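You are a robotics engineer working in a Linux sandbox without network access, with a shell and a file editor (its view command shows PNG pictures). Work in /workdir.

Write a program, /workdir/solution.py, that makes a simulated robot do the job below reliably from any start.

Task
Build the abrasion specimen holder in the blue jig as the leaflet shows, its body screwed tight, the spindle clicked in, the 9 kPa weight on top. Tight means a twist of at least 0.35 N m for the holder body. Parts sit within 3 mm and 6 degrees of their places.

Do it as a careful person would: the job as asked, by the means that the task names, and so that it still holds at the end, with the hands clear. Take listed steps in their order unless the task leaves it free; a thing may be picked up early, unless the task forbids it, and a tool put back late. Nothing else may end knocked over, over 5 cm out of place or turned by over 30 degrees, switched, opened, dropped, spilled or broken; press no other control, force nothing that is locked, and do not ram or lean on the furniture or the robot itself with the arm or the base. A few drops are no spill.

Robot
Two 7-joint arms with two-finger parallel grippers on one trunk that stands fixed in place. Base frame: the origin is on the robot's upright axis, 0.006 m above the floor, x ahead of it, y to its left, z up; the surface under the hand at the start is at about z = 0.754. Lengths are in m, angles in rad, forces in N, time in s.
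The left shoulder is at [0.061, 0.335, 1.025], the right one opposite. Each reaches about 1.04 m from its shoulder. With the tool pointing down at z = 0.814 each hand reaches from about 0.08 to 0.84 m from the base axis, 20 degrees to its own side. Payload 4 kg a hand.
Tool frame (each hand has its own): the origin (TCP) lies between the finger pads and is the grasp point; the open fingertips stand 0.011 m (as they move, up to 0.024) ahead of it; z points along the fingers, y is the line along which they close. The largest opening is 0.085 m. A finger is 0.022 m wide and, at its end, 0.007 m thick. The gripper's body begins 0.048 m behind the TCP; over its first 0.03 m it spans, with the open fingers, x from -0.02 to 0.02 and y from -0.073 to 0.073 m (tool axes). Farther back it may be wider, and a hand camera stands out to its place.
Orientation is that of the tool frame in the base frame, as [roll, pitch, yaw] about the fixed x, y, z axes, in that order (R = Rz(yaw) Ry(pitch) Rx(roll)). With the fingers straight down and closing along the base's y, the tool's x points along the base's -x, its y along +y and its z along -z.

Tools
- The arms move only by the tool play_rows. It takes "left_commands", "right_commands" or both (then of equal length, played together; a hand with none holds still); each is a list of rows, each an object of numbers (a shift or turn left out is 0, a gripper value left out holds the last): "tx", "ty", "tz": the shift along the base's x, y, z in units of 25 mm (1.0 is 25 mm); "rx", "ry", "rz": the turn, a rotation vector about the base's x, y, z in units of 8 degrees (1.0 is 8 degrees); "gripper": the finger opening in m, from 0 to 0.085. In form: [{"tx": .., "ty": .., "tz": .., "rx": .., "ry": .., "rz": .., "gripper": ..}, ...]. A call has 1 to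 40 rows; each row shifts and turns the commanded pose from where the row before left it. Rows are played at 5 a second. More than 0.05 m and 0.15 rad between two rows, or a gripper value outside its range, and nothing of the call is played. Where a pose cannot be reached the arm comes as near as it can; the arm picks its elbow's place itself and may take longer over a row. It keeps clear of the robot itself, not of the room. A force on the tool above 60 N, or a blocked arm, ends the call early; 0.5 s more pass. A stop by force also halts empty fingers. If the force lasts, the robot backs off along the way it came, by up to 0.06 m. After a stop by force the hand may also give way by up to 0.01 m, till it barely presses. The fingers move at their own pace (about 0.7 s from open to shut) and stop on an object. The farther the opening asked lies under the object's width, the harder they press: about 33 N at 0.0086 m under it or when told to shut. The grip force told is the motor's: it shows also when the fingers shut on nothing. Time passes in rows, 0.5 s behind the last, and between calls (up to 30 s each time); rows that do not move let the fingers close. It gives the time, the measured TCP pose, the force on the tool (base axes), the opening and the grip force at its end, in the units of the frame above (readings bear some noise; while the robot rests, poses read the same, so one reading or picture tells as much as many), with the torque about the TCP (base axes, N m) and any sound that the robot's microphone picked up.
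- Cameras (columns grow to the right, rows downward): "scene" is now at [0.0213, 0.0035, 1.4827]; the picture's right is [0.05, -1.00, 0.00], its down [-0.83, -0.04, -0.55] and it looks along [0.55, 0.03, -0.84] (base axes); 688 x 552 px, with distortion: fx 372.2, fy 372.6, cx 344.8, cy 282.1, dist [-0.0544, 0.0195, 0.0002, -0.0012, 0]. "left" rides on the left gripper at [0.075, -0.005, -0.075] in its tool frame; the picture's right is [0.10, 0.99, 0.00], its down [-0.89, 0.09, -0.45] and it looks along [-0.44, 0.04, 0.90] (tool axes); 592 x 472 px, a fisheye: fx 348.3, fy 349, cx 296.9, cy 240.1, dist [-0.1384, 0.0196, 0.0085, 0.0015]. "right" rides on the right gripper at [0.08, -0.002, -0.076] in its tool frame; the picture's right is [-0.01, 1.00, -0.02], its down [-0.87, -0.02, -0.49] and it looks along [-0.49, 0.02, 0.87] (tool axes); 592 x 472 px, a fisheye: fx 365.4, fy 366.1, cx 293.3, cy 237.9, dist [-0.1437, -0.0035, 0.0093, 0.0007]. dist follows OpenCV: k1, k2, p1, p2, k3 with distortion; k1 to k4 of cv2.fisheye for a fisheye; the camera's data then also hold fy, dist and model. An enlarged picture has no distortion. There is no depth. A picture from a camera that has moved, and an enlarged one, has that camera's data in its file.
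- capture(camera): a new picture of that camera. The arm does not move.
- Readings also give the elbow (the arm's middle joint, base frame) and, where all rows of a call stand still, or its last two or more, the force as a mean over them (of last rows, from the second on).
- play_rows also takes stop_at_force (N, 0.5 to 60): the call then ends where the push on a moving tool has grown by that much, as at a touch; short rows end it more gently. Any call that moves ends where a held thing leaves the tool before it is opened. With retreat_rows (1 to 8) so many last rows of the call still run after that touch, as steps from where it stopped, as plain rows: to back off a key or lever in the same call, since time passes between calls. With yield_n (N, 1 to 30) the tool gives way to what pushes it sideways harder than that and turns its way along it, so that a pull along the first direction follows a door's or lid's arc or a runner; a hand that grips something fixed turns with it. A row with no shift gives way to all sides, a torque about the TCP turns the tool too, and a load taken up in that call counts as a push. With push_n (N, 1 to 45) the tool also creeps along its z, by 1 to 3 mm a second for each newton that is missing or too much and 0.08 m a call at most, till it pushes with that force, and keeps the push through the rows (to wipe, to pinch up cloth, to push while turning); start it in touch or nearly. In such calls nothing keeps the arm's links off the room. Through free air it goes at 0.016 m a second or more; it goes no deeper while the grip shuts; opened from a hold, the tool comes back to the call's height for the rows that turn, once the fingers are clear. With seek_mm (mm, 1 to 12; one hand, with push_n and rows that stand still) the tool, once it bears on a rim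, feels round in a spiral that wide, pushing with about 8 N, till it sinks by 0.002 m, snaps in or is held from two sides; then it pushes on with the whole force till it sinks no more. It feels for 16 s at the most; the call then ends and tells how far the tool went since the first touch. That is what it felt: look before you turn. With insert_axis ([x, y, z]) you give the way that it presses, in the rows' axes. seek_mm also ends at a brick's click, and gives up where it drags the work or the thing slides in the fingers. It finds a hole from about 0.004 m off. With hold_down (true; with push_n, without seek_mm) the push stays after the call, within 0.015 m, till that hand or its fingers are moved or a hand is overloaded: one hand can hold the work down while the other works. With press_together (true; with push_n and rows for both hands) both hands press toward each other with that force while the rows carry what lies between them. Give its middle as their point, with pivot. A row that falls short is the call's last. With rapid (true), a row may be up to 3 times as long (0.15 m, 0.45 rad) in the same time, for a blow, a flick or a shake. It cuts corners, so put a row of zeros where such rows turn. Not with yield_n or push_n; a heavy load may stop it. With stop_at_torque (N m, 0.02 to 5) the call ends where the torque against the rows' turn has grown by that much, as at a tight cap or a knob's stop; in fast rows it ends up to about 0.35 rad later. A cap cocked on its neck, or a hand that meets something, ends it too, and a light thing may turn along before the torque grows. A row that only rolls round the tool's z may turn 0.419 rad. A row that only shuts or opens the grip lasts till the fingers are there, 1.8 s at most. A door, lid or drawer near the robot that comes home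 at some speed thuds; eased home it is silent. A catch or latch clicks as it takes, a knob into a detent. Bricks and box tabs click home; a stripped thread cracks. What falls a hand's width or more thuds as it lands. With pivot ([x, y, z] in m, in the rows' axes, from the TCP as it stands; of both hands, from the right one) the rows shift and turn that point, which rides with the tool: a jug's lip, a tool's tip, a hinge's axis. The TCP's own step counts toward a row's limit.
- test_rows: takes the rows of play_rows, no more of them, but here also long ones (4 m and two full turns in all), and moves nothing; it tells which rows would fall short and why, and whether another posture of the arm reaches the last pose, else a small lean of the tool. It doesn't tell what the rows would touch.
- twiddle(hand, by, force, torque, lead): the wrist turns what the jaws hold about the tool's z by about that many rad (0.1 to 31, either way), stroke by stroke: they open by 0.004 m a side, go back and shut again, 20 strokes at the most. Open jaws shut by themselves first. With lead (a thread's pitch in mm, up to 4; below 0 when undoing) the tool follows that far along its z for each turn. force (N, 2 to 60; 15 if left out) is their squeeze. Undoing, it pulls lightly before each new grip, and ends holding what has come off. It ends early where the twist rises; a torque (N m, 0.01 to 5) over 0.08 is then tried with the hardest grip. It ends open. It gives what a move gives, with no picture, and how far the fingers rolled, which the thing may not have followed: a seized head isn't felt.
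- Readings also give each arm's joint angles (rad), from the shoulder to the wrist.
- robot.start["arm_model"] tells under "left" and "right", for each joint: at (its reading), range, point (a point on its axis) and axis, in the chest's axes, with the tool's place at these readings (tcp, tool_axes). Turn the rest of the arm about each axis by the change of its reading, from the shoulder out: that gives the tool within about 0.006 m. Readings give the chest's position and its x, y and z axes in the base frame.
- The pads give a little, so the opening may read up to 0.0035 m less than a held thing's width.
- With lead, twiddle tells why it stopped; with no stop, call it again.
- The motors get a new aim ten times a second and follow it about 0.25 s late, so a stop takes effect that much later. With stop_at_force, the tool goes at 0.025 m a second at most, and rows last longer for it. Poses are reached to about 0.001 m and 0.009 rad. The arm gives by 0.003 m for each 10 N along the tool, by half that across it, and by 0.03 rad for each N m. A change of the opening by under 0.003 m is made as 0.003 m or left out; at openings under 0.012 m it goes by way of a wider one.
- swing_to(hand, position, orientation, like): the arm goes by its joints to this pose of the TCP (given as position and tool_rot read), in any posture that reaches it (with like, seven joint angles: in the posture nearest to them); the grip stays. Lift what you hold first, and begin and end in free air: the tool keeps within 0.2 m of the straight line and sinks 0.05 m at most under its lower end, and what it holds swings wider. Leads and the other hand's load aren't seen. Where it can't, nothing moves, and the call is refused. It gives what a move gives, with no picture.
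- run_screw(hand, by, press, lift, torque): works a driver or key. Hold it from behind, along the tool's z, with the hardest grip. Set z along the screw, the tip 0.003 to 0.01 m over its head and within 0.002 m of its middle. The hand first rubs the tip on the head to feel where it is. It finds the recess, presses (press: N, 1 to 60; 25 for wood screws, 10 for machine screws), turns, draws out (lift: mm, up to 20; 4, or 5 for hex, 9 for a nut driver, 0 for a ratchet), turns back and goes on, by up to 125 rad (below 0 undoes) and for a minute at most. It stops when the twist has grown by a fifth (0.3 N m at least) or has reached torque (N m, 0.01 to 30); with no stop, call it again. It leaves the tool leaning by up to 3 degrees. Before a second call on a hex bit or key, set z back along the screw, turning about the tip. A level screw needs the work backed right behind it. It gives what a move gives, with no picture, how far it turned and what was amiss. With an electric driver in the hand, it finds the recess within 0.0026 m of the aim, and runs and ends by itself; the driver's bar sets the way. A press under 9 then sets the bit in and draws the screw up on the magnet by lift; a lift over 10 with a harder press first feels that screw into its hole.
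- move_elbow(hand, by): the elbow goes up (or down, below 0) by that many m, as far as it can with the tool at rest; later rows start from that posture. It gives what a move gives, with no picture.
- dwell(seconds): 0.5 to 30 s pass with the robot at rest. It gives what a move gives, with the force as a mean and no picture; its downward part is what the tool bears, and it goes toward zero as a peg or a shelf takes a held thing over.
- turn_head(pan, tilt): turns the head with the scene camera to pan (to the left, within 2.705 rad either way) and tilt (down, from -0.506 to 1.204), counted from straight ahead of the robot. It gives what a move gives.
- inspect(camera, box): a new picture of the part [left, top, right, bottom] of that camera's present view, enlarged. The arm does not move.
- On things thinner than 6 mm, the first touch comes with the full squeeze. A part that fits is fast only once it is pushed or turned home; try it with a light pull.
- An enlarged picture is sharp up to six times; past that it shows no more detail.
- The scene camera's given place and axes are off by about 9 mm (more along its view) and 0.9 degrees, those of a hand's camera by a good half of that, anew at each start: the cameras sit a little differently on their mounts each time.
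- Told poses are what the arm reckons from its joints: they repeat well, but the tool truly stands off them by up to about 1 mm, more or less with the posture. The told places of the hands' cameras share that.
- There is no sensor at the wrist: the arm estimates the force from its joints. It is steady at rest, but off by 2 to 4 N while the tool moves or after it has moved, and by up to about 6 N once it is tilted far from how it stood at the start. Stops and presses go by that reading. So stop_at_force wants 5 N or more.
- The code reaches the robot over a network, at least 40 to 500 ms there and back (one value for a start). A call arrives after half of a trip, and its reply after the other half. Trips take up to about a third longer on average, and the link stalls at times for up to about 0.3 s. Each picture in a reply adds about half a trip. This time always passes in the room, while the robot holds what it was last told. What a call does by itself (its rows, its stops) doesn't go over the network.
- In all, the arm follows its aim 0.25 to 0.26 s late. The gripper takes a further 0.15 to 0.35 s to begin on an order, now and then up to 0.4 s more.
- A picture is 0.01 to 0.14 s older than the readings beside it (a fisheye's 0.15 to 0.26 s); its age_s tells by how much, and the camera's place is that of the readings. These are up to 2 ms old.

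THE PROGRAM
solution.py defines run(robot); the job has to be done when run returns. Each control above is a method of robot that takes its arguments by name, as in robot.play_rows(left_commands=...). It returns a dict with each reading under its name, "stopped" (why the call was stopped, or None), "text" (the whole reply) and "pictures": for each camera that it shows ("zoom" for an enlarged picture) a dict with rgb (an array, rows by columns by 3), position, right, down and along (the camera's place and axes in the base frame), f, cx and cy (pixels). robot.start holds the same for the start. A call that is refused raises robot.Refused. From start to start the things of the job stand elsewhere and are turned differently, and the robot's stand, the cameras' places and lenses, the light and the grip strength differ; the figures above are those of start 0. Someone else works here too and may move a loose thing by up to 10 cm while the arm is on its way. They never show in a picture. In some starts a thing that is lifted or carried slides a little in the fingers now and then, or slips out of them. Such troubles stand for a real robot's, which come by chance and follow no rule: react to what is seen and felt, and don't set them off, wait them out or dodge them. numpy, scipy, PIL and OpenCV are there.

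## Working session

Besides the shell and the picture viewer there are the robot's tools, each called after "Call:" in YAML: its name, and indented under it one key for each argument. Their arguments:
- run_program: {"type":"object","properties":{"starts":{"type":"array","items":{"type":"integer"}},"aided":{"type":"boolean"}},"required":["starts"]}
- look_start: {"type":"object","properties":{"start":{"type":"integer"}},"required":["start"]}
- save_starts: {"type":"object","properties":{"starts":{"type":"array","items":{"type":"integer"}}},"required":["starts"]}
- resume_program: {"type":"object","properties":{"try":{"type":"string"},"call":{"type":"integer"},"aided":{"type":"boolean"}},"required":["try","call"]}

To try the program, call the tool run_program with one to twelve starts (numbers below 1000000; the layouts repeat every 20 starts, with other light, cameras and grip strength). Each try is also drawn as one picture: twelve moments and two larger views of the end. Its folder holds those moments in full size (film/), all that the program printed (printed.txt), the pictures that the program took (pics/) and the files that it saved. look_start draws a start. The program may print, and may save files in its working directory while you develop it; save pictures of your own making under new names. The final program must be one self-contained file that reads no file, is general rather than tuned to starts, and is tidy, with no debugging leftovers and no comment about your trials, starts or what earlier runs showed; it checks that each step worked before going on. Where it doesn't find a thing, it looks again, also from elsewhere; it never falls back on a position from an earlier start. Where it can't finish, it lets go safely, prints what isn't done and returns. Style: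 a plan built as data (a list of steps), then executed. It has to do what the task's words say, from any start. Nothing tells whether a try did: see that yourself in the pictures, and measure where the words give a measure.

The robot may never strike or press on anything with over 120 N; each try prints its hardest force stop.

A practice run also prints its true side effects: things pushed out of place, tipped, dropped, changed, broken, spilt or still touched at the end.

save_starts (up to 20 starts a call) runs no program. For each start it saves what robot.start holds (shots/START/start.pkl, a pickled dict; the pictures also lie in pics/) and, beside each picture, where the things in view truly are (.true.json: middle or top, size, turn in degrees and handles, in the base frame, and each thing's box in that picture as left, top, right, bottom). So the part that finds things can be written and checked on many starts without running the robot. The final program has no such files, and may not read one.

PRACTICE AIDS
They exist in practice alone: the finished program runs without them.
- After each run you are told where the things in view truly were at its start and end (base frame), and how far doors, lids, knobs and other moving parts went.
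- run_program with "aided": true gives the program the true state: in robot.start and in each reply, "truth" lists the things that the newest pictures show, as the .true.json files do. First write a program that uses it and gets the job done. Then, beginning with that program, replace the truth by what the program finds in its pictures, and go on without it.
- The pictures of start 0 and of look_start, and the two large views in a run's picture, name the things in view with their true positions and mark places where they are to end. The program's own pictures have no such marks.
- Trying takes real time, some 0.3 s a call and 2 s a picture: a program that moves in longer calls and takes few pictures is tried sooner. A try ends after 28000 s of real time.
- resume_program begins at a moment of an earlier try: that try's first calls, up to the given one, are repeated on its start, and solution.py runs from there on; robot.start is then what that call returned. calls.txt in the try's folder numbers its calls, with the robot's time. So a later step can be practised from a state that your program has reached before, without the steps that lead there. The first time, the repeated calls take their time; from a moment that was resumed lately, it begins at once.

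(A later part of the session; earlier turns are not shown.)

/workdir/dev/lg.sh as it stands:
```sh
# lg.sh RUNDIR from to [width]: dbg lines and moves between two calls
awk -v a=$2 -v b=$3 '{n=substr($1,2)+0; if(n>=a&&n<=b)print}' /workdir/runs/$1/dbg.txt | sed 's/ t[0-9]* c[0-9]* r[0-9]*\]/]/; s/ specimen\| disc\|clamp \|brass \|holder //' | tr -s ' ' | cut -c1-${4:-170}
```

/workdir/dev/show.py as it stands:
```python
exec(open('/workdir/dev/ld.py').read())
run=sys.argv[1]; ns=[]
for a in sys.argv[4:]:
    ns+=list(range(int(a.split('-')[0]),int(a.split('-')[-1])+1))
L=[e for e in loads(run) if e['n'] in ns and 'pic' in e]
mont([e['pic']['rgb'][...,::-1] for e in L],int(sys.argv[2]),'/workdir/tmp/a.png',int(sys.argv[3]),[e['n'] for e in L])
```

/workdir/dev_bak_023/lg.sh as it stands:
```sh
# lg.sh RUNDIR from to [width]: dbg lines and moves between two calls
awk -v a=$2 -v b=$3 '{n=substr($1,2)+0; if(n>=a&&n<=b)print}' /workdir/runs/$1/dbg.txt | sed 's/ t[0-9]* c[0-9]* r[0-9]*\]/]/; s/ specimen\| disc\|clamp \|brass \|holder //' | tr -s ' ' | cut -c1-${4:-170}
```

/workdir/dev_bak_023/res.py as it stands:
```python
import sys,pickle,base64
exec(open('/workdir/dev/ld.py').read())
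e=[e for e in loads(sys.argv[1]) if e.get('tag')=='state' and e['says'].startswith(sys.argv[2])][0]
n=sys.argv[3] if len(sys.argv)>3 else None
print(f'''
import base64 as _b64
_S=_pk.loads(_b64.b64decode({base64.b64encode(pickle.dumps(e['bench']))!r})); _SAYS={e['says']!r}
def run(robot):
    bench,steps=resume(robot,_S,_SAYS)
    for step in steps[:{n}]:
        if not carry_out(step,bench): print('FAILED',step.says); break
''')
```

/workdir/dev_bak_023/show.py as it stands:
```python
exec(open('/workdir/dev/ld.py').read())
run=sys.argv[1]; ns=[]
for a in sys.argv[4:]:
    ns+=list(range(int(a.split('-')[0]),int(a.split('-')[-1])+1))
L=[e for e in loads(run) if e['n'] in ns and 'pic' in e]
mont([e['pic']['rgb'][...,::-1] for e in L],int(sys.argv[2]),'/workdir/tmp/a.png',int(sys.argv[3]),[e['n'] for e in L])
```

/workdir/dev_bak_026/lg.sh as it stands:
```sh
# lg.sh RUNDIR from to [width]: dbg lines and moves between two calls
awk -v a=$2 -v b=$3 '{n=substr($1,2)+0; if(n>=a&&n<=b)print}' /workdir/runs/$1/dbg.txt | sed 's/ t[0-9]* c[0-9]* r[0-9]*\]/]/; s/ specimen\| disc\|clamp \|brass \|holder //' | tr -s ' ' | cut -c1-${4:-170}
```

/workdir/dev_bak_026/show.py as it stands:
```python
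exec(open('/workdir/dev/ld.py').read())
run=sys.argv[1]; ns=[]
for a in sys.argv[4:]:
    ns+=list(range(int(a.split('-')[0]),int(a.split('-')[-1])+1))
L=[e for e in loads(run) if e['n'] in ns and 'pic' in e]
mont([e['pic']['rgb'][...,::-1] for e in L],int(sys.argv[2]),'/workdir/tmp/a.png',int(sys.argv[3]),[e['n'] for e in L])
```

```bash
cd /workdir && cat dev/d_arm.py dev/e_bench.py
```

```text
# ---------------------------------------------------------------- the robot

OPEN = 0.085
ROLL_LIMIT = 2.65
GIVE = 0.0003       # of the arm along the tool, in m per N
ROW_FIELDS = ("tx", "ty", "tz", "rx", "ry", "rz")


def tip_lead(opening):
    """How far the fingertips stand ahead of the TCP; the fingers swing on 57 mm links."""
    return np.sqrt(0.05715**2 - (opening / 2 - 0.0052)**2) - 0.0327


@lru_cache
def hand_hull(opening):
    """Points on the underside of the fingers, the palm, the wrist and the camera, in the tool's frame."""
    tip, half = tip_lead(opening), opening / 2
    outline = ((0.011, half + 0.007, tip), (0.014, half + 0.022, tip - 0.035), (0.02, half + 0.03, tip - 0.055),
               (0.02, 0.07, -0.052), (0.02, 0.03, -0.048))
    fingers = [(across * x, side * y, z) for x, y, z in outline for across in (-1, 0, 1) for side in (-1, 1)]
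    wrist = np.vstack([0.05 * circle(16) - [0, 0, back] for back in (0.085, 0.15, 0.22, 0.3)])
    camera = plane_grid(np.array([0.08, 0, -0.055]), 0.026, 0.013).reshape(-1, 3)
    return np.vstack([fingers, wrist, camera])


@dataclass(frozen=True, eq=False)
class Tool:
    """A hand at a pose."""
    position: np.ndarray
    axes: np.ndarray
    opening: float = OPEN

    def to_base(self, points):
        return self.position + points @ self.axes.T

    def to_own(self, points):
        return (points - self.position) @ self.axes

    def hull(self):
        return self.to_base(hand_hull(round(self.opening, 3)))

    @property
    def lowest(self):
        return self.hull()[:, 2].min()

    def contains(self, points):
        x, y, z = np.moveaxis(self.to_own(points), -1, 0)
        outside, behind = abs(y) - self.opening / 2, tip_lead(self.opening) - z
        return (abs(x) < 0.012) & (behind > -0.0005) & (outside > -0.0003) & (outside < 0.013)

    def strikes(self, points):
        """Whether any of the points lies within the fingers, the palm, the wrist or the camera."""
        x, y, z = self.to_own(points).T
        outside, behind = abs(y) - self.opening / 2, np.minimum(tip_lead(self.opening) - z, 0.06)
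        beside_gap = (outside > -0.008) | (z < -0.045)
        fingers = (behind > 0) & (abs(x) < 0.012 + 0.17 * behind) & beside_gap & (outside < 0.008 + 0.45 * behind)
        wrist = (z < -0.075) & (np.hypot(x, y) < np.where(z < -0.14, 0.06, 0.043))
        camera = (z < -0.05) & (abs(x - 0.07) < 0.04) & (abs(y) < 0.03)
        return bool(np.any(fingers | wrist | camera))

    def carrying(self, held):
        """A thing given in the tool's frame, in the base frame."""
        return replace(held, foot=self.to_base(held.foot), axes=self.axes @ held.axes)

    def holding(self, thing):
        """A thing given in the base frame, in the tool's frame."""
        return replace(thing, foot=self.to_own(thing.foot), axes=self.axes.T @ thing.axes)

    def putting(self, held, foot, axes):
        """The pose in which the held thing has this foot and these axes."""
        axes = axes @ held.axes.T
        return replace(self, position=foot - axes @ held.foot, axes=axes)

    def is_near(self, other, distance, angle):
        return (np.linalg.norm(self.position - other.position) < distance
                and np.linalg.norm(turn_between(self.axes, other.axes)) < angle)

    def shifted(self, by):
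        return replace(self, position=self.position + by)

    def raised(self, by):
        return self.shifted(UP * by)

    def over(self, thing, gap):
        """The pose, raised or lowered till the whole hand is this far over the thing's top."""
        return self.raised(thing.hull()[:, 2].max() + gap - self.lowest)

    def at_least(self, z):
        return self.raised(max(z - self.position[2], 0))


class Link:
    """The robot, with its newest readings and the sounds that it has heard."""

    def __init__(self, robot):
        self.robot = robot
        self.state = dict(robot.start)
        self.sounds = []

    def call(self, name, **arguments):
        try:
            reply = getattr(self.robot, name)(**arguments)
        except self.robot.Refused as refusal:
            raise Setback(f"{name} was refused: {refusal}") from None
        self.state.update(reply)
        self.sounds += [line for line in reply["text"].splitlines() if line.startswith("heard")]
        return reply


class Camera:
    tool = None

    def __init__(self, link, name):
        self.link, self.name = link, name
        self.mount = np.zeros(6)
        self.zoom_gains = 1.0
        self.wide = View(link.state["pictures"][name], self.mount, self.tool)

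    def look(self):
        reply = self.link.call("capture", camera=self.name)
        self.wide = View(reply["pictures"][self.name], self.mount, self.tool)
        return self.wide

    def outlook(self):
        """A view with the geometry that a picture would have now."""
        return self.wide

    def enlarge(self, points):
        pixels = self.outlook().project(points.reshape(-1, 3))
        low, high = np.maximum(pixels.min(axis=0), 0), np.minimum(pixels.max(axis=0), self.wide.rgb.shape[1::-1])
        if min(high - low) < 10:
            return self.look()
        reply = self.link.call("inspect", camera=self.name, box=[int(v) for v in (*low, *high)])
        return View(reply["pictures"]["zoom"], self.mount, self.tool, self.zoom_gains)

    def look_at(self, thing, margin):
        return self.enlarge(thing.hull()[:, None] + margin * circle(8))


class Arm(Camera):
    """An arm with its hand and its camera; held is what it holds, in the tool's frame."""

    def __init__(self, link, name):
        super().__init__(link, name)
        model = link.state["arm_model"][name]
        joints = np.array(model["point"])
        self.shoulder = link.state["chest position"] + joints[1] @ np.array(link.state["chest axes"])
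        self.side = np.sign(self.shoulder[1])
        self.length = np.linalg.norm(joints[3] - joints[1]) + np.linalg.norm(joints[5] - joints[3])
        self.hand_length = np.linalg.norm(model["tcp"] - joints[5])
        self.roll_sign = -np.sign(np.dot(model["axis"][6], model["tool_axes"][2]))
        self.aim = self.tool
        self.held = None
        self.balked = []    # poses that it did not get to

    def read(self, name):
        return self.link.state[f"{self.name}_{name}"]

    @property
    def tool(self):
        axes = Rotation.from_euler("xyz", self.read("tool_rot")).as_matrix()
        return Tool(np.array(self.read("position")), axes, self.read("grip_width"))

    @property
    def load(self):
        return self.tool.carrying(self.held)

    @property
    def twisted(self):
        """Whether the upper arm leans back, or it or the forearm has wandered far round its own axis."""
        joints = self.read("joint angles")
        return joints[1] < -0.2 or max(abs(joints[2]), abs(joints[4])) > 1.3

    def is_at(self, goal):
        return self.tool.is_near(goal, 8 * MM, 0.1)

    def outlook(self):
        wide, tool = self.wide, self.tool
        place = {name: tool.axes @ wide.tool.axes.T @ wide.data[name] for name in ("right", "down", "along")}
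        place["position"] = tool.to_base(wide.tool.to_own(wide.data["position"]))
        return View({**wide.data, **place}, self.mount, tool)

    def wrist(self, tool):
        return tool.position - self.hand_length * tool.axes[:, 2] - self.shoulder

    def roll(self, tool):
        """The last joint's angle for this pose, with the elbow up."""
        return wrap(bearing(upright(-tool.axes[:, 2]) @ tool.axes[:, 0]) - bearing(self.wrist(tool)))

    def spare_reach(self, tool):
        """How far the wrist is from where the arm would be stretched out or folded up."""
        distance = np.linalg.norm(self.wrist(tool))
        return min(self.length - 0.012 - distance, distance - 0.27)

    def within_reach(self, tool):
        """The pose, drawn in or pushed out level as far as the arm needs."""
        wrist = self.wrist(tool)
        spans = np.sqrt(np.maximum(np.array([0.27, self.length - 0.012])**2 - wrist[2]**2, 0))
        span = np.hypot(*wrist[:2])
        return tool.shifted(level(bearing(wrist)) * (np.clip(span, *spans) - span))

    def play(self, steps, grip=None, **options):
        """Play steps (a shift in m and a turn in rad each); returns why they were stopped, if they were."""
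        rows = [dict(zip(ROW_FIELDS, np.r_[step[:3] / 0.025, np.degrees(step[3:]) / 8].tolist())) for step in steps]
        if grip is not None:
            rows[0]["gripper"] = float(np.clip(grip, 0, OPEN))
        for first in range(0, len(rows), 40):
            reply = self.link.call("play_rows", **{f"{self.name}_commands": rows[first:first + 40]}, **options)
            if reply["stopped"]:
                return reply["stopped"]
        return None

    def rest(self, rows, **options):
        return self.play([np.zeros(6)] * rows, **options)

    def grip(self, opening):
        self.rest(2, grip=opening)

    def spin(self, angle, pace, **options):
        """Turn about the upright; returns whether that was stopped, and how far the hand turned."""
        count = max(int(np.ceil(abs(angle) / pace)), 1)
        before = bearing(self.tool.axes[:, 0])
        stopped = self.play([np.r_[0, 0, 0, 0, 0, angle / count]] * count, **options)
        return bool(stopped), angle / 2 + wrap(bearing(self.tool.axes[:, 0]) - before - angle / 2)

    def ease_off(self):
        """Take back the downward push that the arm's give has stored."""
        self.play([np.r_[UP * max(self.read("contact_force")[2], 0) * GIVE, 0, 0, 0], np.zeros(6)])

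    def swing(self, goal):
        """Go to the goal by the joints, ending in the plain posture with the elbow up."""
        plain = [-bearing(self.wrist(goal)), 0.2, 0.0, 1.5, 0.0, 1.6, float(self.roll_sign * self.roll(goal))]
        self.link.call("swing_to", hand=self.name, position=goal.position.tolist(), like=plain,
                       orientation=Rotation.from_matrix(goal.axes).as_euler("xyz").tolist())

    def path(self, start, goal, pace):
        """Poses on the straight way, turning the way round that keeps the last joint within its range."""
        roll = 0.0 if self.twisted else self.roll_sign * self.read("joint angles")[6]
        roll += wrap(self.roll(start) - roll)
        swing = self.roll(goal) - roll + wrap(bearing(self.wrist(goal)) - bearing(self.wrist(start)))
        tip = turn_between(start.axes @ turn(-UP * swing), goal.axes)
        way = goal.position - start.position
        count = int(np.ceil(max(np.linalg.norm(way) / pace, (abs(swing) + np.linalg.norm(tip)) / 0.145, 1)))
        return [Tool(start.position + way * share, turn(tip * share) @ start.axes @ turn(-UP * swing * share),
                     max(start.opening, goal.opening))
                for share in np.cumsum([0, 0.5] + [1] * (count - 1) + [0.5]) / count]

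    def go(self, goal, pace=0.04, **options):
        """Move straight towards the goal, by pace a row; returns why that was stopped, if it was."""
        poses = self.path(self.aim if self.tool.is_near(self.aim, 2 * MM, 0.015) else self.tool, goal, pace)
        self.aim = goal
        return self.play([np.r_[b.position - a.position, turn_between(a.axes, b.axes)]
                          for a, b in zip(poses, poses[1:] + poses[-1:])], **options)

    def move(self, goal, pace=0.04, **options):
        """Move straight to the goal and make sure of having got there."""
        stopped = self.go(goal, pace, **options)
        if stopped or not self.is_at(goal):
            self.balked.append(goal)
            raise Setback(stopped or "the hand did not get to its place")

    def approach(self, goal, **options):
        """Move to the goal slowly, giving up at a touch."""
        self.move(goal, pace=0.005, stop_at_force=10, **options)

    def settle(self, goal, point=np.zeros(3)):
        """Work off the joints' dead band until a point of the tool (own frame) is where the goal has it."""
        for within in np.linspace(0.4, 0.8, 8) * MM:
            tool = self.tool
            miss = goal.to_base(point) - tool.to_base(point)
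            twist = turn_between(tool.axes, goal.axes)
            twist *= abs(twist) > 0.01
            if np.linalg.norm(miss) < within and not twist.any():
                return
            if not self.is_at(goal):
                raise Setback("the hand did not get to its place")
            self.play([0.6 * np.r_[miss, twist], np.zeros(6)])


# ---------------------------------------------------------------- the workplace

@dataclass(frozen=True)
class Part:
    """How a part is handled; lengths are nominal mm."""
    shape: Shape
    width: float                    # between the fingers
    grip: float                     # height of the fingertips on the part
    base: Shape                     # what it comes to rest on
    seat: float                     # how high on that its foot rests
    slack: float = 1.5              # how much higher it may stop and still count as seated
    perches: tuple = (0, 10, 12)    # heights over the table at which it may stand, the usual one first
    tilts: tuple = (0.25, 0.5)      # at which it may lie after a fall
    low_grips: tuple = ()           # other heights at which it can be taken then
    laid: float = 0.7               # tilt at which it is put down then, for it to tip upright or to be taken anew
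    rival: Shape = None             # what it could be mistaken for
    tint: tuple = None              # of a soft disc, which bends in the grip and is known by its colour there

    @property
    def soft(self):
        return self.tint is not None


HEADINGS = np.arange(36) * np.pi / 18
LEANS = np.arange(-11, 12) * 0.15
VANTAGES = ((0.36, 0.0, 1.0), (0.48, -0.15, 1.1), (0.3, 0.15, 0.9))    # x of the parked hands, head pan, head tilt
JIG_FLOOR = 10
PAD_DEPTH = 5 * MM


class Bench:
    """What is known of the workplace, and how the hands get about in it."""

    def __init__(self, robot):
        self.link = Link(robot)
        self.head = Camera(self.link, "scene")
        self.arms = [Arm(self.link, name) for name in ("left", "right")]
        self.cameras = [self.head, *self.arms]
        self.park_height = max(min(arm.tool.position[2] + 0.08, arm.shoulder[2] + 0.155) for arm in self.arms)
        self.vantages = itertools.cycle(VANTAGES)
        self.vantage = next(self.vantages)
        self.jig = None
        self.clutter = None
        self.offsets = {}           # calibrated arm: where it finds the jig, from self.jig
        self.places = {}            # shape: where it was last seen lying
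        self.stack = {JIG: 0.0}     # shape: height of its foot over the floor of the jig's pocket
        self.heights = []           # measured scales in height, with their weights
        self.tiles = {}             # camera: its enlarged views of the table since the last survey
        self.last_looks = {}        # shape: the vantage and the head's view from when it was last seen
        self.mistaken = []          # sightings that a close look did not bear out
< truncated lines 330-386 >
...in_clutter = not goal.is_near(self.cleared(goal), 8 * MM, 0.1)
        for pose in stations + [arm.within_reach(self.cleared(goal)) if in_clutter else goal]:
            arm.move(pose, **({"pace": 0.03} if arm.held else {"grip": goal.opening}))
        if in_clutter:
            arm.approach(goal)

    def parked(self, arm):
        position = np.array([self.vantage[0], 0.45 * arm.side, self.park_height])
        return Tool(position, tool_axes(bearing(position - WORK_CENTRE), -0.4))

    def park(self, arm):
        parked = self.parked(arm)
        for rise in (0.1, 1.0):
            if arm.tool.position[2] < self.park_height - 0.03:
                arm.go(arm.within_reach(arm.tool.at_least(min(arm.tool.position[2] + rise, self.park_height))))
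        if not arm.is_at(parked) and arm.tool.position[2] > self.park_height - 0.05:
            arm.go(parked, grip=None if arm.held else OPEN)
        if arm.twisted or not arm.is_at(parked):
            arm.swing(parked)

    def balks_near(self, tool):
        return sum(apart(tool.position, pose.position) < 0.05 for arm in self.arms for pose in arm.balked)

    def crowding(self, tool):
        """How deep the hand is in the clutter; this weighs more where it has had trouble."""
        hull, wariness = tool.hull(), 1 + 2 * self.balks_near(tool)
        return sum(np.clip(self.clutter.depth(hull, margin) + 0.005, 0, 0.03).sum() * weight
                   for margin, weight in ((0.0, 2 * wariness), (0.012, 1.0), (0.024, 0.3)))

    def awkwardness(self, arm, tool):
        """What speaks against a pose: clutter, the arm's limits, the robot's trunk, a slanting hand."""
        spare = min(arm.spare_reach(tool), arm.spare_reach(tool.raised(0.08)))
        roll = abs(arm.roll(tool))
        if spare < 0 or roll > ROLL_LIMIT or tool.lowest < self.table - 3 * MM:
            return np.inf
        across_trunk = -arm.side * tool.position[1] - 0.7 * (tool.position[0] - 0.3)
        near_trunk = Clutter.TRUNK_FRONT - tool.hull()[:, 0].min()
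        slant = 2 / max(tool.axes[2, 2]**2, 0.01) - 2 + 10 * abs(tool.axes[2, 1])
        balks = sum(tool.is_near(pose, 0.15, 0.6) for pose in arm.balked)
        return (self.crowding(tool) + 0.2 * max(roll - 2.3, 0) + 0.5 * max(0.1 - spare, 0) + 0.1 * balks
                + 10 * max(across_trunk, 0) + 10 * max(near_trunk, 0) + slant)

    def easiest(self, arm, poses, more=lambda pose: 0.0):
        """The least cost among the poses, and its pose; among equals, the one that the hand turns least for."""
        roll = arm.roll(arm.tool)
        return min(((self.awkwardness(arm, pose) + 0.02 * abs(arm.roll(pose) - roll) + more(pose), pose)
                    for pose in poses), key=lambda pair: pair[0])

    def grasp_pose(self, part, thing, heading, lean=0.0):
        """The open hand round a thing; heading and lean count as if the thing stood upright."""
        thing = thing.righted() if part.soft else thing
        width = part.width * thing.wide * MM
        axes = upright(thing.axes[:, 2]).T @ tool_axes(heading, lean)
        over_corner = PAD_DEPTH * np.cos(lean) + (0 if part.soft else 0.011 * abs(np.sin(lean)))
        pinch = thing.on_axis(part.grip) + thing.axes[:, 2] * over_corner
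        shut = Tool(pinch - axes[:, 2] * (tip_lead(width) - PAD_DEPTH), axes, width)
        too_low = self.table + (-2.5 if part.soft else 1.5) * MM - shut.lowest
        if 0 < too_low < (8 if part.soft else 5) * MM:
            shut = shut.raised(too_low)
        return replace(shut, opening=max(width + 0.014, 0.028))

    def grasp_poses(self, part, thing, lean):
        headings = bearing(thing.axes[:, 2]) + HEADINGS[::18] if thing.tilt > 0.65 else HEADINGS
        return [self.grasp_pose(part, thing, heading, lean) for heading in headings]

    def choose_grasp(self, part, thing, arms, goal=None):
        """The arm and its pose that suit both taking the thing and putting it in the jig, or at another goal."""
        neighbours = [other.hull() for other in self.known() if other.shape is not part.shape]

        def trouble(pose):
            jams = thing.fallen and replace(pose, opening=(part.width + 3) * MM).contains(thing.hull()).any()
            return 3 * (sum(map(pose.strikes, neighbours)) + jams) + 1.5 * abs(pose.axes[:, 1] @ thing.axes[:, 2])

        ways = [part] + [replace(part, grip=grip) for grip in part.low_grips if thing.fallen]
        least, choice = np.inf, None
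        for lean, arm, way in itertools.product(sorted(LEANS, key=abs), arms, ways):
            leaning = 0.0 if thing.fallen else 2.5 * abs(lean)
            if leaning < least:
                cost, grasp = self.easiest(arm, self.grasp_poses(way, thing, lean), trouble)
                cost += self.easiest(arm, self.grasp_poses(way, goal or self.seat(part, arm), lean))[0] + leaning
                if cost < least:
                    least, choice = cost, (arm, grasp)
        if not choice:
            raise Setback(f"the {part.shape.name} is out of reach")
        return choice

    def stopover(self, part, thing):
        """Where on open table a fallen part is to be put before it can go to the jig; None if it can go at once."""
        laid = self.laid_out
        if not thing.fallen or (laid and laid.fallen and apart(laid.top, thing.top) < 0.05):
            return None
        options = [(arm, Tool(spot + UP * 0.04, tool_axes(heading, 0.8), 0.03))
                   for arm in self.offsets for spot in self.clutter.open_spots() for heading in HEADINGS[::3]]
        _, pose = min(options, key=lambda o: self.awkwardness(*o) + apart(o[1].position, thing.middle)
                      + abs(o[1].axes[:, 2] @ level(bearing(o[0].wrist(o[1]))) - 0.2))
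        thing = thing.righted().turned(-pose.axes[:, 1] * part.laid, thing.middle)
        return thing.shifted(pose.position - thing.middle).resting(self.table)

    def hand_over_jig(self):
        """An arm whose camera looks down on what is built; one is brought there if none is."""
        for arm in self.offsets:
            if apart(arm.tool.position, self.jig.foot) < 0.05:
                return arm
        options = [(arm, arm.within_reach(Tool(self.summit(arm) + UP * 0.14, tool_axes(heading))))
                   for arm in self.offsets for heading in HEADINGS]
        arm, pose = min(options, key=lambda option: self.awkwardness(option[0], option[1].raised(-0.09)))
        self.travel(arm, self.cleared(pose))
        return arm

    # ------------------------------------------------------------ looking

    def stand_back(self):
        for arm in self.arms:
            self.park(arm)
        if not np.allclose(self.link.state["head pan, tilt"], self.vantage[1:], atol=0.02):
            self.link.call("turn_head", pan=self.vantage[1], tilt=self.vantage[2])
        self.tiles = {}
        return [camera.look() for camera in self.cameras]

    def survey(self):
        self.clutter = Clutter(self.stand_back(), self.jig, self.table)
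        self.clutter.account_for(self.known())

    def confirm(self, camera, part, guess):
        """The guess, tried in an enlarged view; its match is zero if the part's rival explains that view better."""
        view = camera.look_at(guess, 0.035)
        thing = recognise(guess, view, 0.012, self.built())
        if part.rival:
            rival = recognise(replace(guess.righted(), shape=part.rival, tall=1.0), view, 0.012, self.built(), 0.06)
            taken = part.rival in self.places and apart(self.places[part.rival].foot, thing.foot) < 0.01
            if rival.margin > (-0.2 if taken else thing.margin):
                return replace(thing, match=0.0)
        return thing

    def cross_check(self, camera, thing):
        """The thing at the height at which another camera sees it too; a picture on the leaflet fails this."""
        sight = camera.wide.camera()[0] - thing.middle
        rises = self.table + np.arange(0, 0.045, 0.01) - thing.hull()[:, 2].min()
        guesses = [replace(thing, foot=thing.foot + sight * rise / sight[2], wide=self.jig.wide) for rise in rises]
        for other in sorted(set(self.cameras) - {camera}, key=lambda c: apart(c.wide.camera()[0], thing.foot)):
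            view = other.look_at(thing, 0.05)
            there = best(recognise(guess, view, 0.008, self.built()) for guess in guesses)
            if there.proven:
                return triangulate([there, guesses[0]], [view, camera.wide])[0]
        return replace(thing, match=0.0)

    def search(self, camera, pose):
        """The likeliest places on the table for a thing in this pose, as one camera shows it."""
        centre = at_height(WORK_CENTRE, self.table)
        if camera not in self.tiles:
            areas = [plane_grid(centre + [x, y, 0], 0.24, 0.24) for x in (-0.2, 0.2) for y in (-0.4, 0, 0.4)]
            self.tiles[camera] = [camera.enlarge(np.vstack([area, area[1:] + UP * 0.05])) for area in areas]
        spots = plane_grid(centre, 0.6, 0.1)[2:-2].reshape(-1, 3)
        spots = [spot for spot in spots if self.clutter.openness(spot) > 0.1]
        return distinct_ones(guess for guess in candidates(pose, self.tiles[camera], spots)
                             if guess.match > 0.15 and self.clutter.openness(guess.middle) > 0.45)

    def likely_spot(self, shape):
        """Where to look for a lost thing next: near its last place, above all where something new has turned up."""
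        cells = self.clutter.cells
        if shape not in self.hopes:
            vantage, before = self.last_looks.get(shape, (None, None))
            fresh = 0.05 * ~self.clutter.bare
            if vantage == self.vantage:
                fresh += self.head.wide.sample(fresh_detail(before, self.head.wide), cells + UP * 0.01)
            far = np.linalg.norm(cells - self.places.get(shape, self.jig).foot, axis=-1)
            self.hopes[shape] = ndimage.gaussian_filter(fresh * self.clutter.top, 4) * np.exp(-far / 0.15)
        spot = cells.reshape(-1, 3)[np.argmax(self.hopes[shape])]
        self.hopes[shape][np.linalg.norm(cells - spot, axis=-1) < 0.06] = 0
        return spot

    def close_views(self, arm, over, points):
        """Views of the points from beside a pose and from that pose, where the hand stays."""
        over = arm.within_reach(over)
        sides = [arm.within_reach(self.cleared(over.shifted(side * over.axes[:, 1] + UP * 0.02)))
                 for side in (-0.08, 0.08)]
        beside = min(sides, key=lambda pose: pose.position[2] - 2 * apart(pose.position, over.position)
                     + 0.1 * min(self.awkwardness(arm, pose), 2))
        views = []
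        for pose in (beside, over):
            self.travel(arm, pose)
            views.append(arm.enlarge(points))
        return views

    def look_closely(self, poses, spot):
        """The best match for a thing in one of the poses that a hand's camera finds round a spot."""
        arm = min(self.offsets, key=lambda a: abs(apart(a.shoulder, spot) - 0.45))
        _, over = self.easiest(arm, [arm.within_reach(Tool(spot + UP * 0.15, tool_axes(h))) for h in HEADINGS])
        views, built = self.close_views(arm, self.cleared(over), spot + 0.11 * circle(12)), self.built(arm)
        guesses = distinct_ones(guess for pose in poses for guess in candidates(pose, views[1:], [spot]))
        return best(fit(locate(guess, views, built), views, leeway(aside=1, up=1), built, reaches=(0.55,))
                    for guess in guesses[:5])

    def sightings(self, part):
        """Things that may be the part: at its last place, then standing anywhere, then fallen."""
        if part.shape in self.places:
            yield self.confirm(self.head, part, self.places[part.shape])
        standing = self.in_jig(part.shape, 0).resting(self.perches(part)[0])
        for camera in self.cameras:
            guesses = self.search(camera, standing)[:5]
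            strong = sum(guess.match > 0.75 * guesses[0].match for guess in guesses[:3])
            for group in (guesses[:strong], guesses[strong:]):
                for thing in sorted((self.confirm(camera, part, guess) for guess in group), key=lambda t: -t.match):
                    if thing.proven:
                        yield self.cross_check(camera, thing)
        fallen = [pose.resting(self.table + 5 * MM) for pose in [standing] + standing.tipped(part.tilts)]
        for _ in range(3):
            thing = self.look_closely(fallen, self.likely_spot(part.shape))
            if all(apart(thing.middle, other.middle) > 0.01 for other in self.known() if other.shape is not part.shape):
                yield thing

    def find(self, part):
        """The first clear sighting of the part, or else the best one."""
        found = []
        for thing in self.sightings(part):
            doubts = sum(wrong.shape is part.shape and apart(wrong.middle, thing.middle) < 0.015 for wrong in self.mistaken)
            found.append(replace(thing, match=thing.match - 0.15 * doubts))
            if found[-1].margin > 0.08:
                break
        if not any(thing.proven for thing in found):
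            self.vantage = next(self.vantages)
            raise Setback(f"the {part.shape.name} is nowhere to be seen")
        self.last_looks[part.shape] = self.vantage, self.head.wide
        self.hopes.pop(part.shape, None)
        self.note(best(found), 0.05)
        return replace(best(found), wide=self.jig.wide, tall=self.jig.tall)

    def measure(self, arm, part, guess, grasp):
        """The part's exact pose, as the arm's own camera sees it."""
        over = grasp.over(guess, 0.03)
        if guess.fallen:
            headings = bearing(guess.axes[:, 2]) + HEADINGS[[0, 3, 15, 18, 21, 33]]
            _, over = self.easiest(arm, [Tool(guess.middle, tool_axes(h)).over(guess, 0.05) for h in headings])
        views, built = self.close_views(arm, over, guess.hull()[:, None] + 0.03 * circle(8)), self.built(arm)
        guesses = [guess, guess.turned(np.pi * guess.axes[:, 0], guess.middle)] if guess.fallen else [guess]
        thing = best(locate(guess, views, built) for guess in guesses)
        perches = self.perches(part) + self.offsets[arm][2]
        perch = perches[np.argmin(abs(perches - thing.foot[2]))]
        steady = leeway(aside=1, up=0.3, tilt=0.003, yaw=0.03, wide=0.005, tall=0.03)
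        if thing.match and thing.tilt < 0.08 and abs(perch - thing.foot[2]) < 2.5 * MM:
            thing = fit(replace(thing.righted(), foot=at_height(thing.middle, perch)), views, steady, built)
        rival = part.rival and fit(replace(thing, shape=part.rival).resting(perches.min()), views, steady, built)
        discoloured = part.soft and not any(map(thing.shows_colour, views))
        if not thing.proven or discoloured or (rival and rival.margin > thing.margin):
            self.mistaken.append(guess)
            raise Setback(f"the {part.shape.name} is not where it was seen")
        self.note(thing, 1.0)
        return thing
```

```bash
cd /workdir && python dev/show.py 034_start59 4 380 127 136 163 175; sh dev/lg.sh 034_start59 120 180 220
```

```text
[127] locate cloth m0.89 at [ 511.6 -147.5 727.5] tilt 0.2 w1.059 t1.085
[127] measure cloth m0.87 at [ 511.6 -147.3 727.9] tilt 0.0 w1.056 t1.081
[127] grasp right roll 2.05 lean -0.00 at 2 awk 0.59 
[136] outline False 0.00
[136] SETBACK the cloth is not seen between the fingers ['lay_in', 'fetch', 'see_in_hand']
[138] outline False 0.00
[148] check False cloth m0.66 at [585.4 -65.3 742. ] tilt 0.0 w1.066 t1.089 err [73.4 81.7 13.9] ttilt 180 h0.002 off [-0.05 -0.71 0.15]
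[155] confirm scene g0.87 cloth m0.97 at [ 512.2 -147.5 727.9] tilt 0.0 w1.058 t1.073 err [ 0.2 -0.5 -0.3] ttilt 180 h0.002
[155] grasp right roll 1.18 lean -0.00 at 2 awk 1.02 
[163] locate cloth m0.88 at [ 511.9 -147.3 727.6] tilt 0.1 w1.060 t1.084 err [-0.1 -0.3 -0.5] ttilt 180 h0.002
[163] measure cloth m0.89 at [ 511.8 -147.2 727.9] tilt 0.0 w1.058 t1.081 err [-0.2 -0.2 -0.3] ttilt 180 h0.002
[163] grasp right roll 1.18 lean -0.00 at 2 awk 1.02 
[173] call {} ['stopped in row 6 (right hand): the held thing left the tool']
[173] SETBACK stopped in row 6 (right hand): the held thing left the tool; the commanded pose is now the measured one ['lay_in', 'fetch', 'move']
[175] outline False 0.01
```

View /workdir/tmp/a.png

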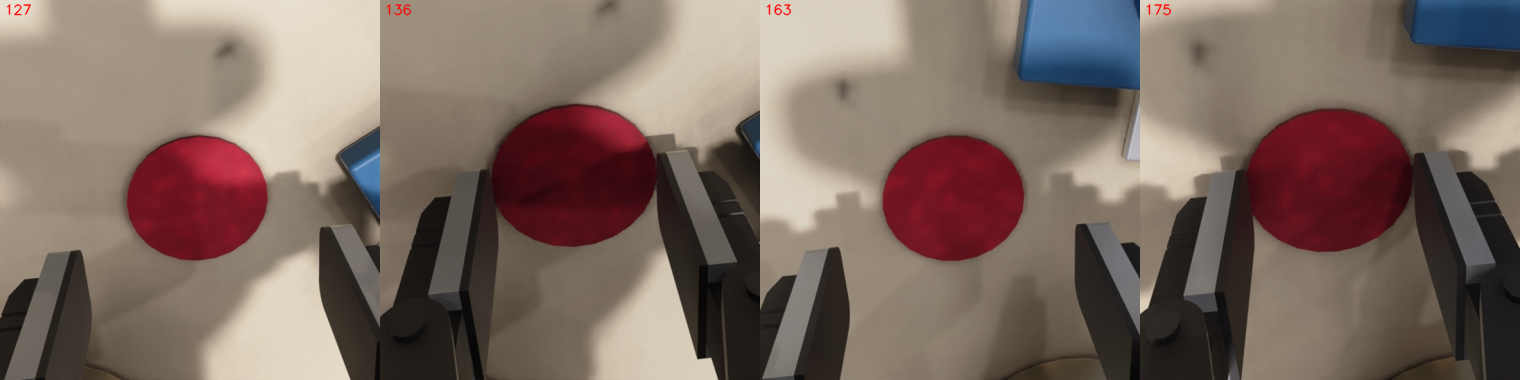

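```bash
cd /workdir && sed -n 48,112p dev/e_bench.py
```

```text
        self.tiles = {}             # camera: its enlarged views of the table since the last survey
        self.last_looks = {}        # shape: the vantage and the head's view from when it was last seen
        self.mistaken = []          # sightings that a close look did not bear out
        self.hopes = {}             # shape that is lost: for each cell of the clutter map, how likely it lies there
        self.laid_out = None        # where a fallen part was last put down
        self.astray = {}            # shape of a disc: where it has caught on the ring's rim
        self.patted = set()         # shapes of discs that have been patted down
        self.tight = False

    @property
    def table(self):
        return self.jig.on_axis(-JIG_FLOOR)[2]

    def perches(self, part):
        return self.table + np.array(part.perches) * self.jig.tall * MM

    def in_jig(self, shape, height, arm=None):
        return replace(self.jig, shape=shape, foot=self.jig.foot + self.offsets.get(arm, 0) + UP * height)

    def built(self, arm=None):
        return [self.in_jig(shape, height, arm) for shape, height in self.stack.items()]

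    def known(self):
        return self.built() + list(self.places.values())

    def seat(self, part, arm=None):
        return self.in_jig(part.shape, self.stack[part.base] + part.seat * self.jig.tall * MM, arm)

    def summit(self, arm):
        return max((thing.top for thing in self.built(arm)), key=lambda top: top[2])

    def add_to_stack(self, part):
        self.stack[part.shape] = self.seat(part).foot[2] - self.jig.foot[2]
        self.places.pop(part.shape, None)
        self.clutter.account_for(self.known())

    def note(self, thing, weight):
        """Remember where a part lies; all parts share one scale in height, so learn that too."""
        self.places[thing.shape] = thing
        self.heights.append((thing.tall, weight * min(thing.shape.height, 30)**2))
        self.jig = replace(self.jig, tall=np.average([h[0] for h in self.heights], weights=[h[1] for h in self.heights]))
        self.clutter.account_for(self.known())

    # ------------------------------------------------------------ getting about

    def cleared(self, tool, held=None):
        """The pose, raised as far as the clutter needs."""
        points = np.vstack([tool.hull()] + ([tool.carrying(held).hull()] if held else []))
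        return tool.raised(max(self.clutter.depth(points, 0.012).max() + 0.012, 0))

    def travel(self, arm, goal):
        """Up, across and down, as low as the clutter allows, with the other arm out of the way."""
        for other in self.arms:
            if other is not arm and not other.is_at(self.parked(other)):
                self.park(other)
        start = arm.tool
        height = max(self.cleared(pose.raised(self.table - pose.position[2]), arm.held).position[2]
                     for pose in arm.path(start, goal, 0.012))
        stations = [arm.within_reach(pose.at_least(height)) for pose in (start, goal) if pose.position[2] < height]
        in_clutter = not goal.is_near(self.cleared(goal), 8 * MM, 0.1)
        for pose in stations + [arm.within_reach(self.cleared(goal)) if in_clutter else goal]:
            arm.move(pose, **({"pace": 0.03} if arm.held else {"grip": goal.opening}))
        if in_clutter:
            arm.approach(goal)
```

```bash
cd /workdir && ls runs | tail -30 | tr '\n' ' '; echo; wc -l runs/034_start59/calls.txt; sed -n '1,3p;283,300p' runs/034_start59/calls.txt | cut -c1-160; cat dev/res.py; cat dev/mk.sh; grep -n "SETBACK\|outline" runs/030_start45/dbg.txt | cut -c1-160 | head -20
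```

```text
021_start27 022_start20 022_start21 023_start20 023_start21 023_start22 023_start23 024_start22 025_start22 026_start22 027_start21 028_start21 029_start20 030_start45 030_start46 030_start47 030_start48 030_start49 030_start51 030_start53 030_start55 031_start40 031_start42 031_start44 031_start46 031_start53 031_start59 032_start59 033_start59 034_start59 
385 runs/034_start59/calls.txt
1 1.6 s play_rows
2 3.1 s play_rows
3 11.8 s play_rows
283 453.9 s play_rows
284 455.6 s play_rows
285 456.9 s play_rows
286 460.4 s play_rows
287 460.6 s inspect
288 463.4 s play_rows
289 464.6 s play_rows
290 465.7 s play_rows
291 467.1 s play_rows
292 469.5 s play_rows
293 470.6 s play_rows
294 472.6 s play_rows
295 474.7 s play_rows
296 474.9 s inspect
297 476.1 s play_rows
298 476.3 s inspect
299 477.9 s play_rows
300 479.6 s play_rows
# python dev/res.py NSTEPS RUN.. | sh dev/mk.sh ; picks run by camera focal length and step by robot time
import sys,pickle,base64
exec(open('/workdir/dev/ld.py').read())
D=[]
for run in sys.argv[2:]:
    L=loads(run); t=0; S=[]
    for e in L:
        if 'pic' in e: t=e['state']['t']
        if e.get('tag')=='state':
            P=[x for x in L if x.get('kind')=='scene']; p=dict(([x for x in P if x['n']>e['n']]+P[-1:])[0]['pic']); p['rgb']=cv2.imencode('.jpg',p['rgb'],[1,95])[1]
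            S.append((t,e['says'],e['bench'],p))
    D.append((p,S))
print(f'''
import base64 as _b64
_D=_pk.loads(_b64.b64decode({base64.b64encode(pickle.dumps(D))!r}))
def run(robot):
    f=robot.capture(camera='scene')['pictures']['scene']['f']; _N[0]+=1
    p,S=min(_D,key=lambda d:abs(d[0]['f']-f))
    _,says,S,p=[s for s in S if s[0]<=robot.start['t']+0.01][-1]; p['rgb']=cv2.imdecode(p['rgb'],1)
    bench,steps=resume(robot,S,says,p)
    if steps[0].do is lay_in and steps[0].check(bench,steps[0].part): bench.add_to_stack(steps.pop(0).part)
    for step in steps[:{sys.argv[1]}]:
        if not carry_out(step,bench): print('FAILED',step.says); break
''')
cd /workdir; cat dev/a_geo.py dev/b_model.py dev/c_find.py dev/d_arm.py dev/e_bench.py dev/f_steps.py dev/z_dbg.py - > solution.py; python -m pyflakes solution.py 2>/dev/null | grep -v redefinition; python -c "import solution"
51:[161 t234 c23 r283] outline True -0.09
53:[162 t234 c23 r285] outline True -0.09
54:[166 t241 c23 r295] outline False 0.02
55:[166 t241 c23 r295] SETBACK the cloth specimen is not seen between the fingers ['lay_in', 'line_up', 'see_in_hand']
56:[167 t241 c23 r295] outline False 0.02
65:[225 t331 c25 r396] outline True -0.04
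67:[226 t331 c25 r398] outline True -0.04
68:[230 t338 c25 r412] outline True -0.02
```

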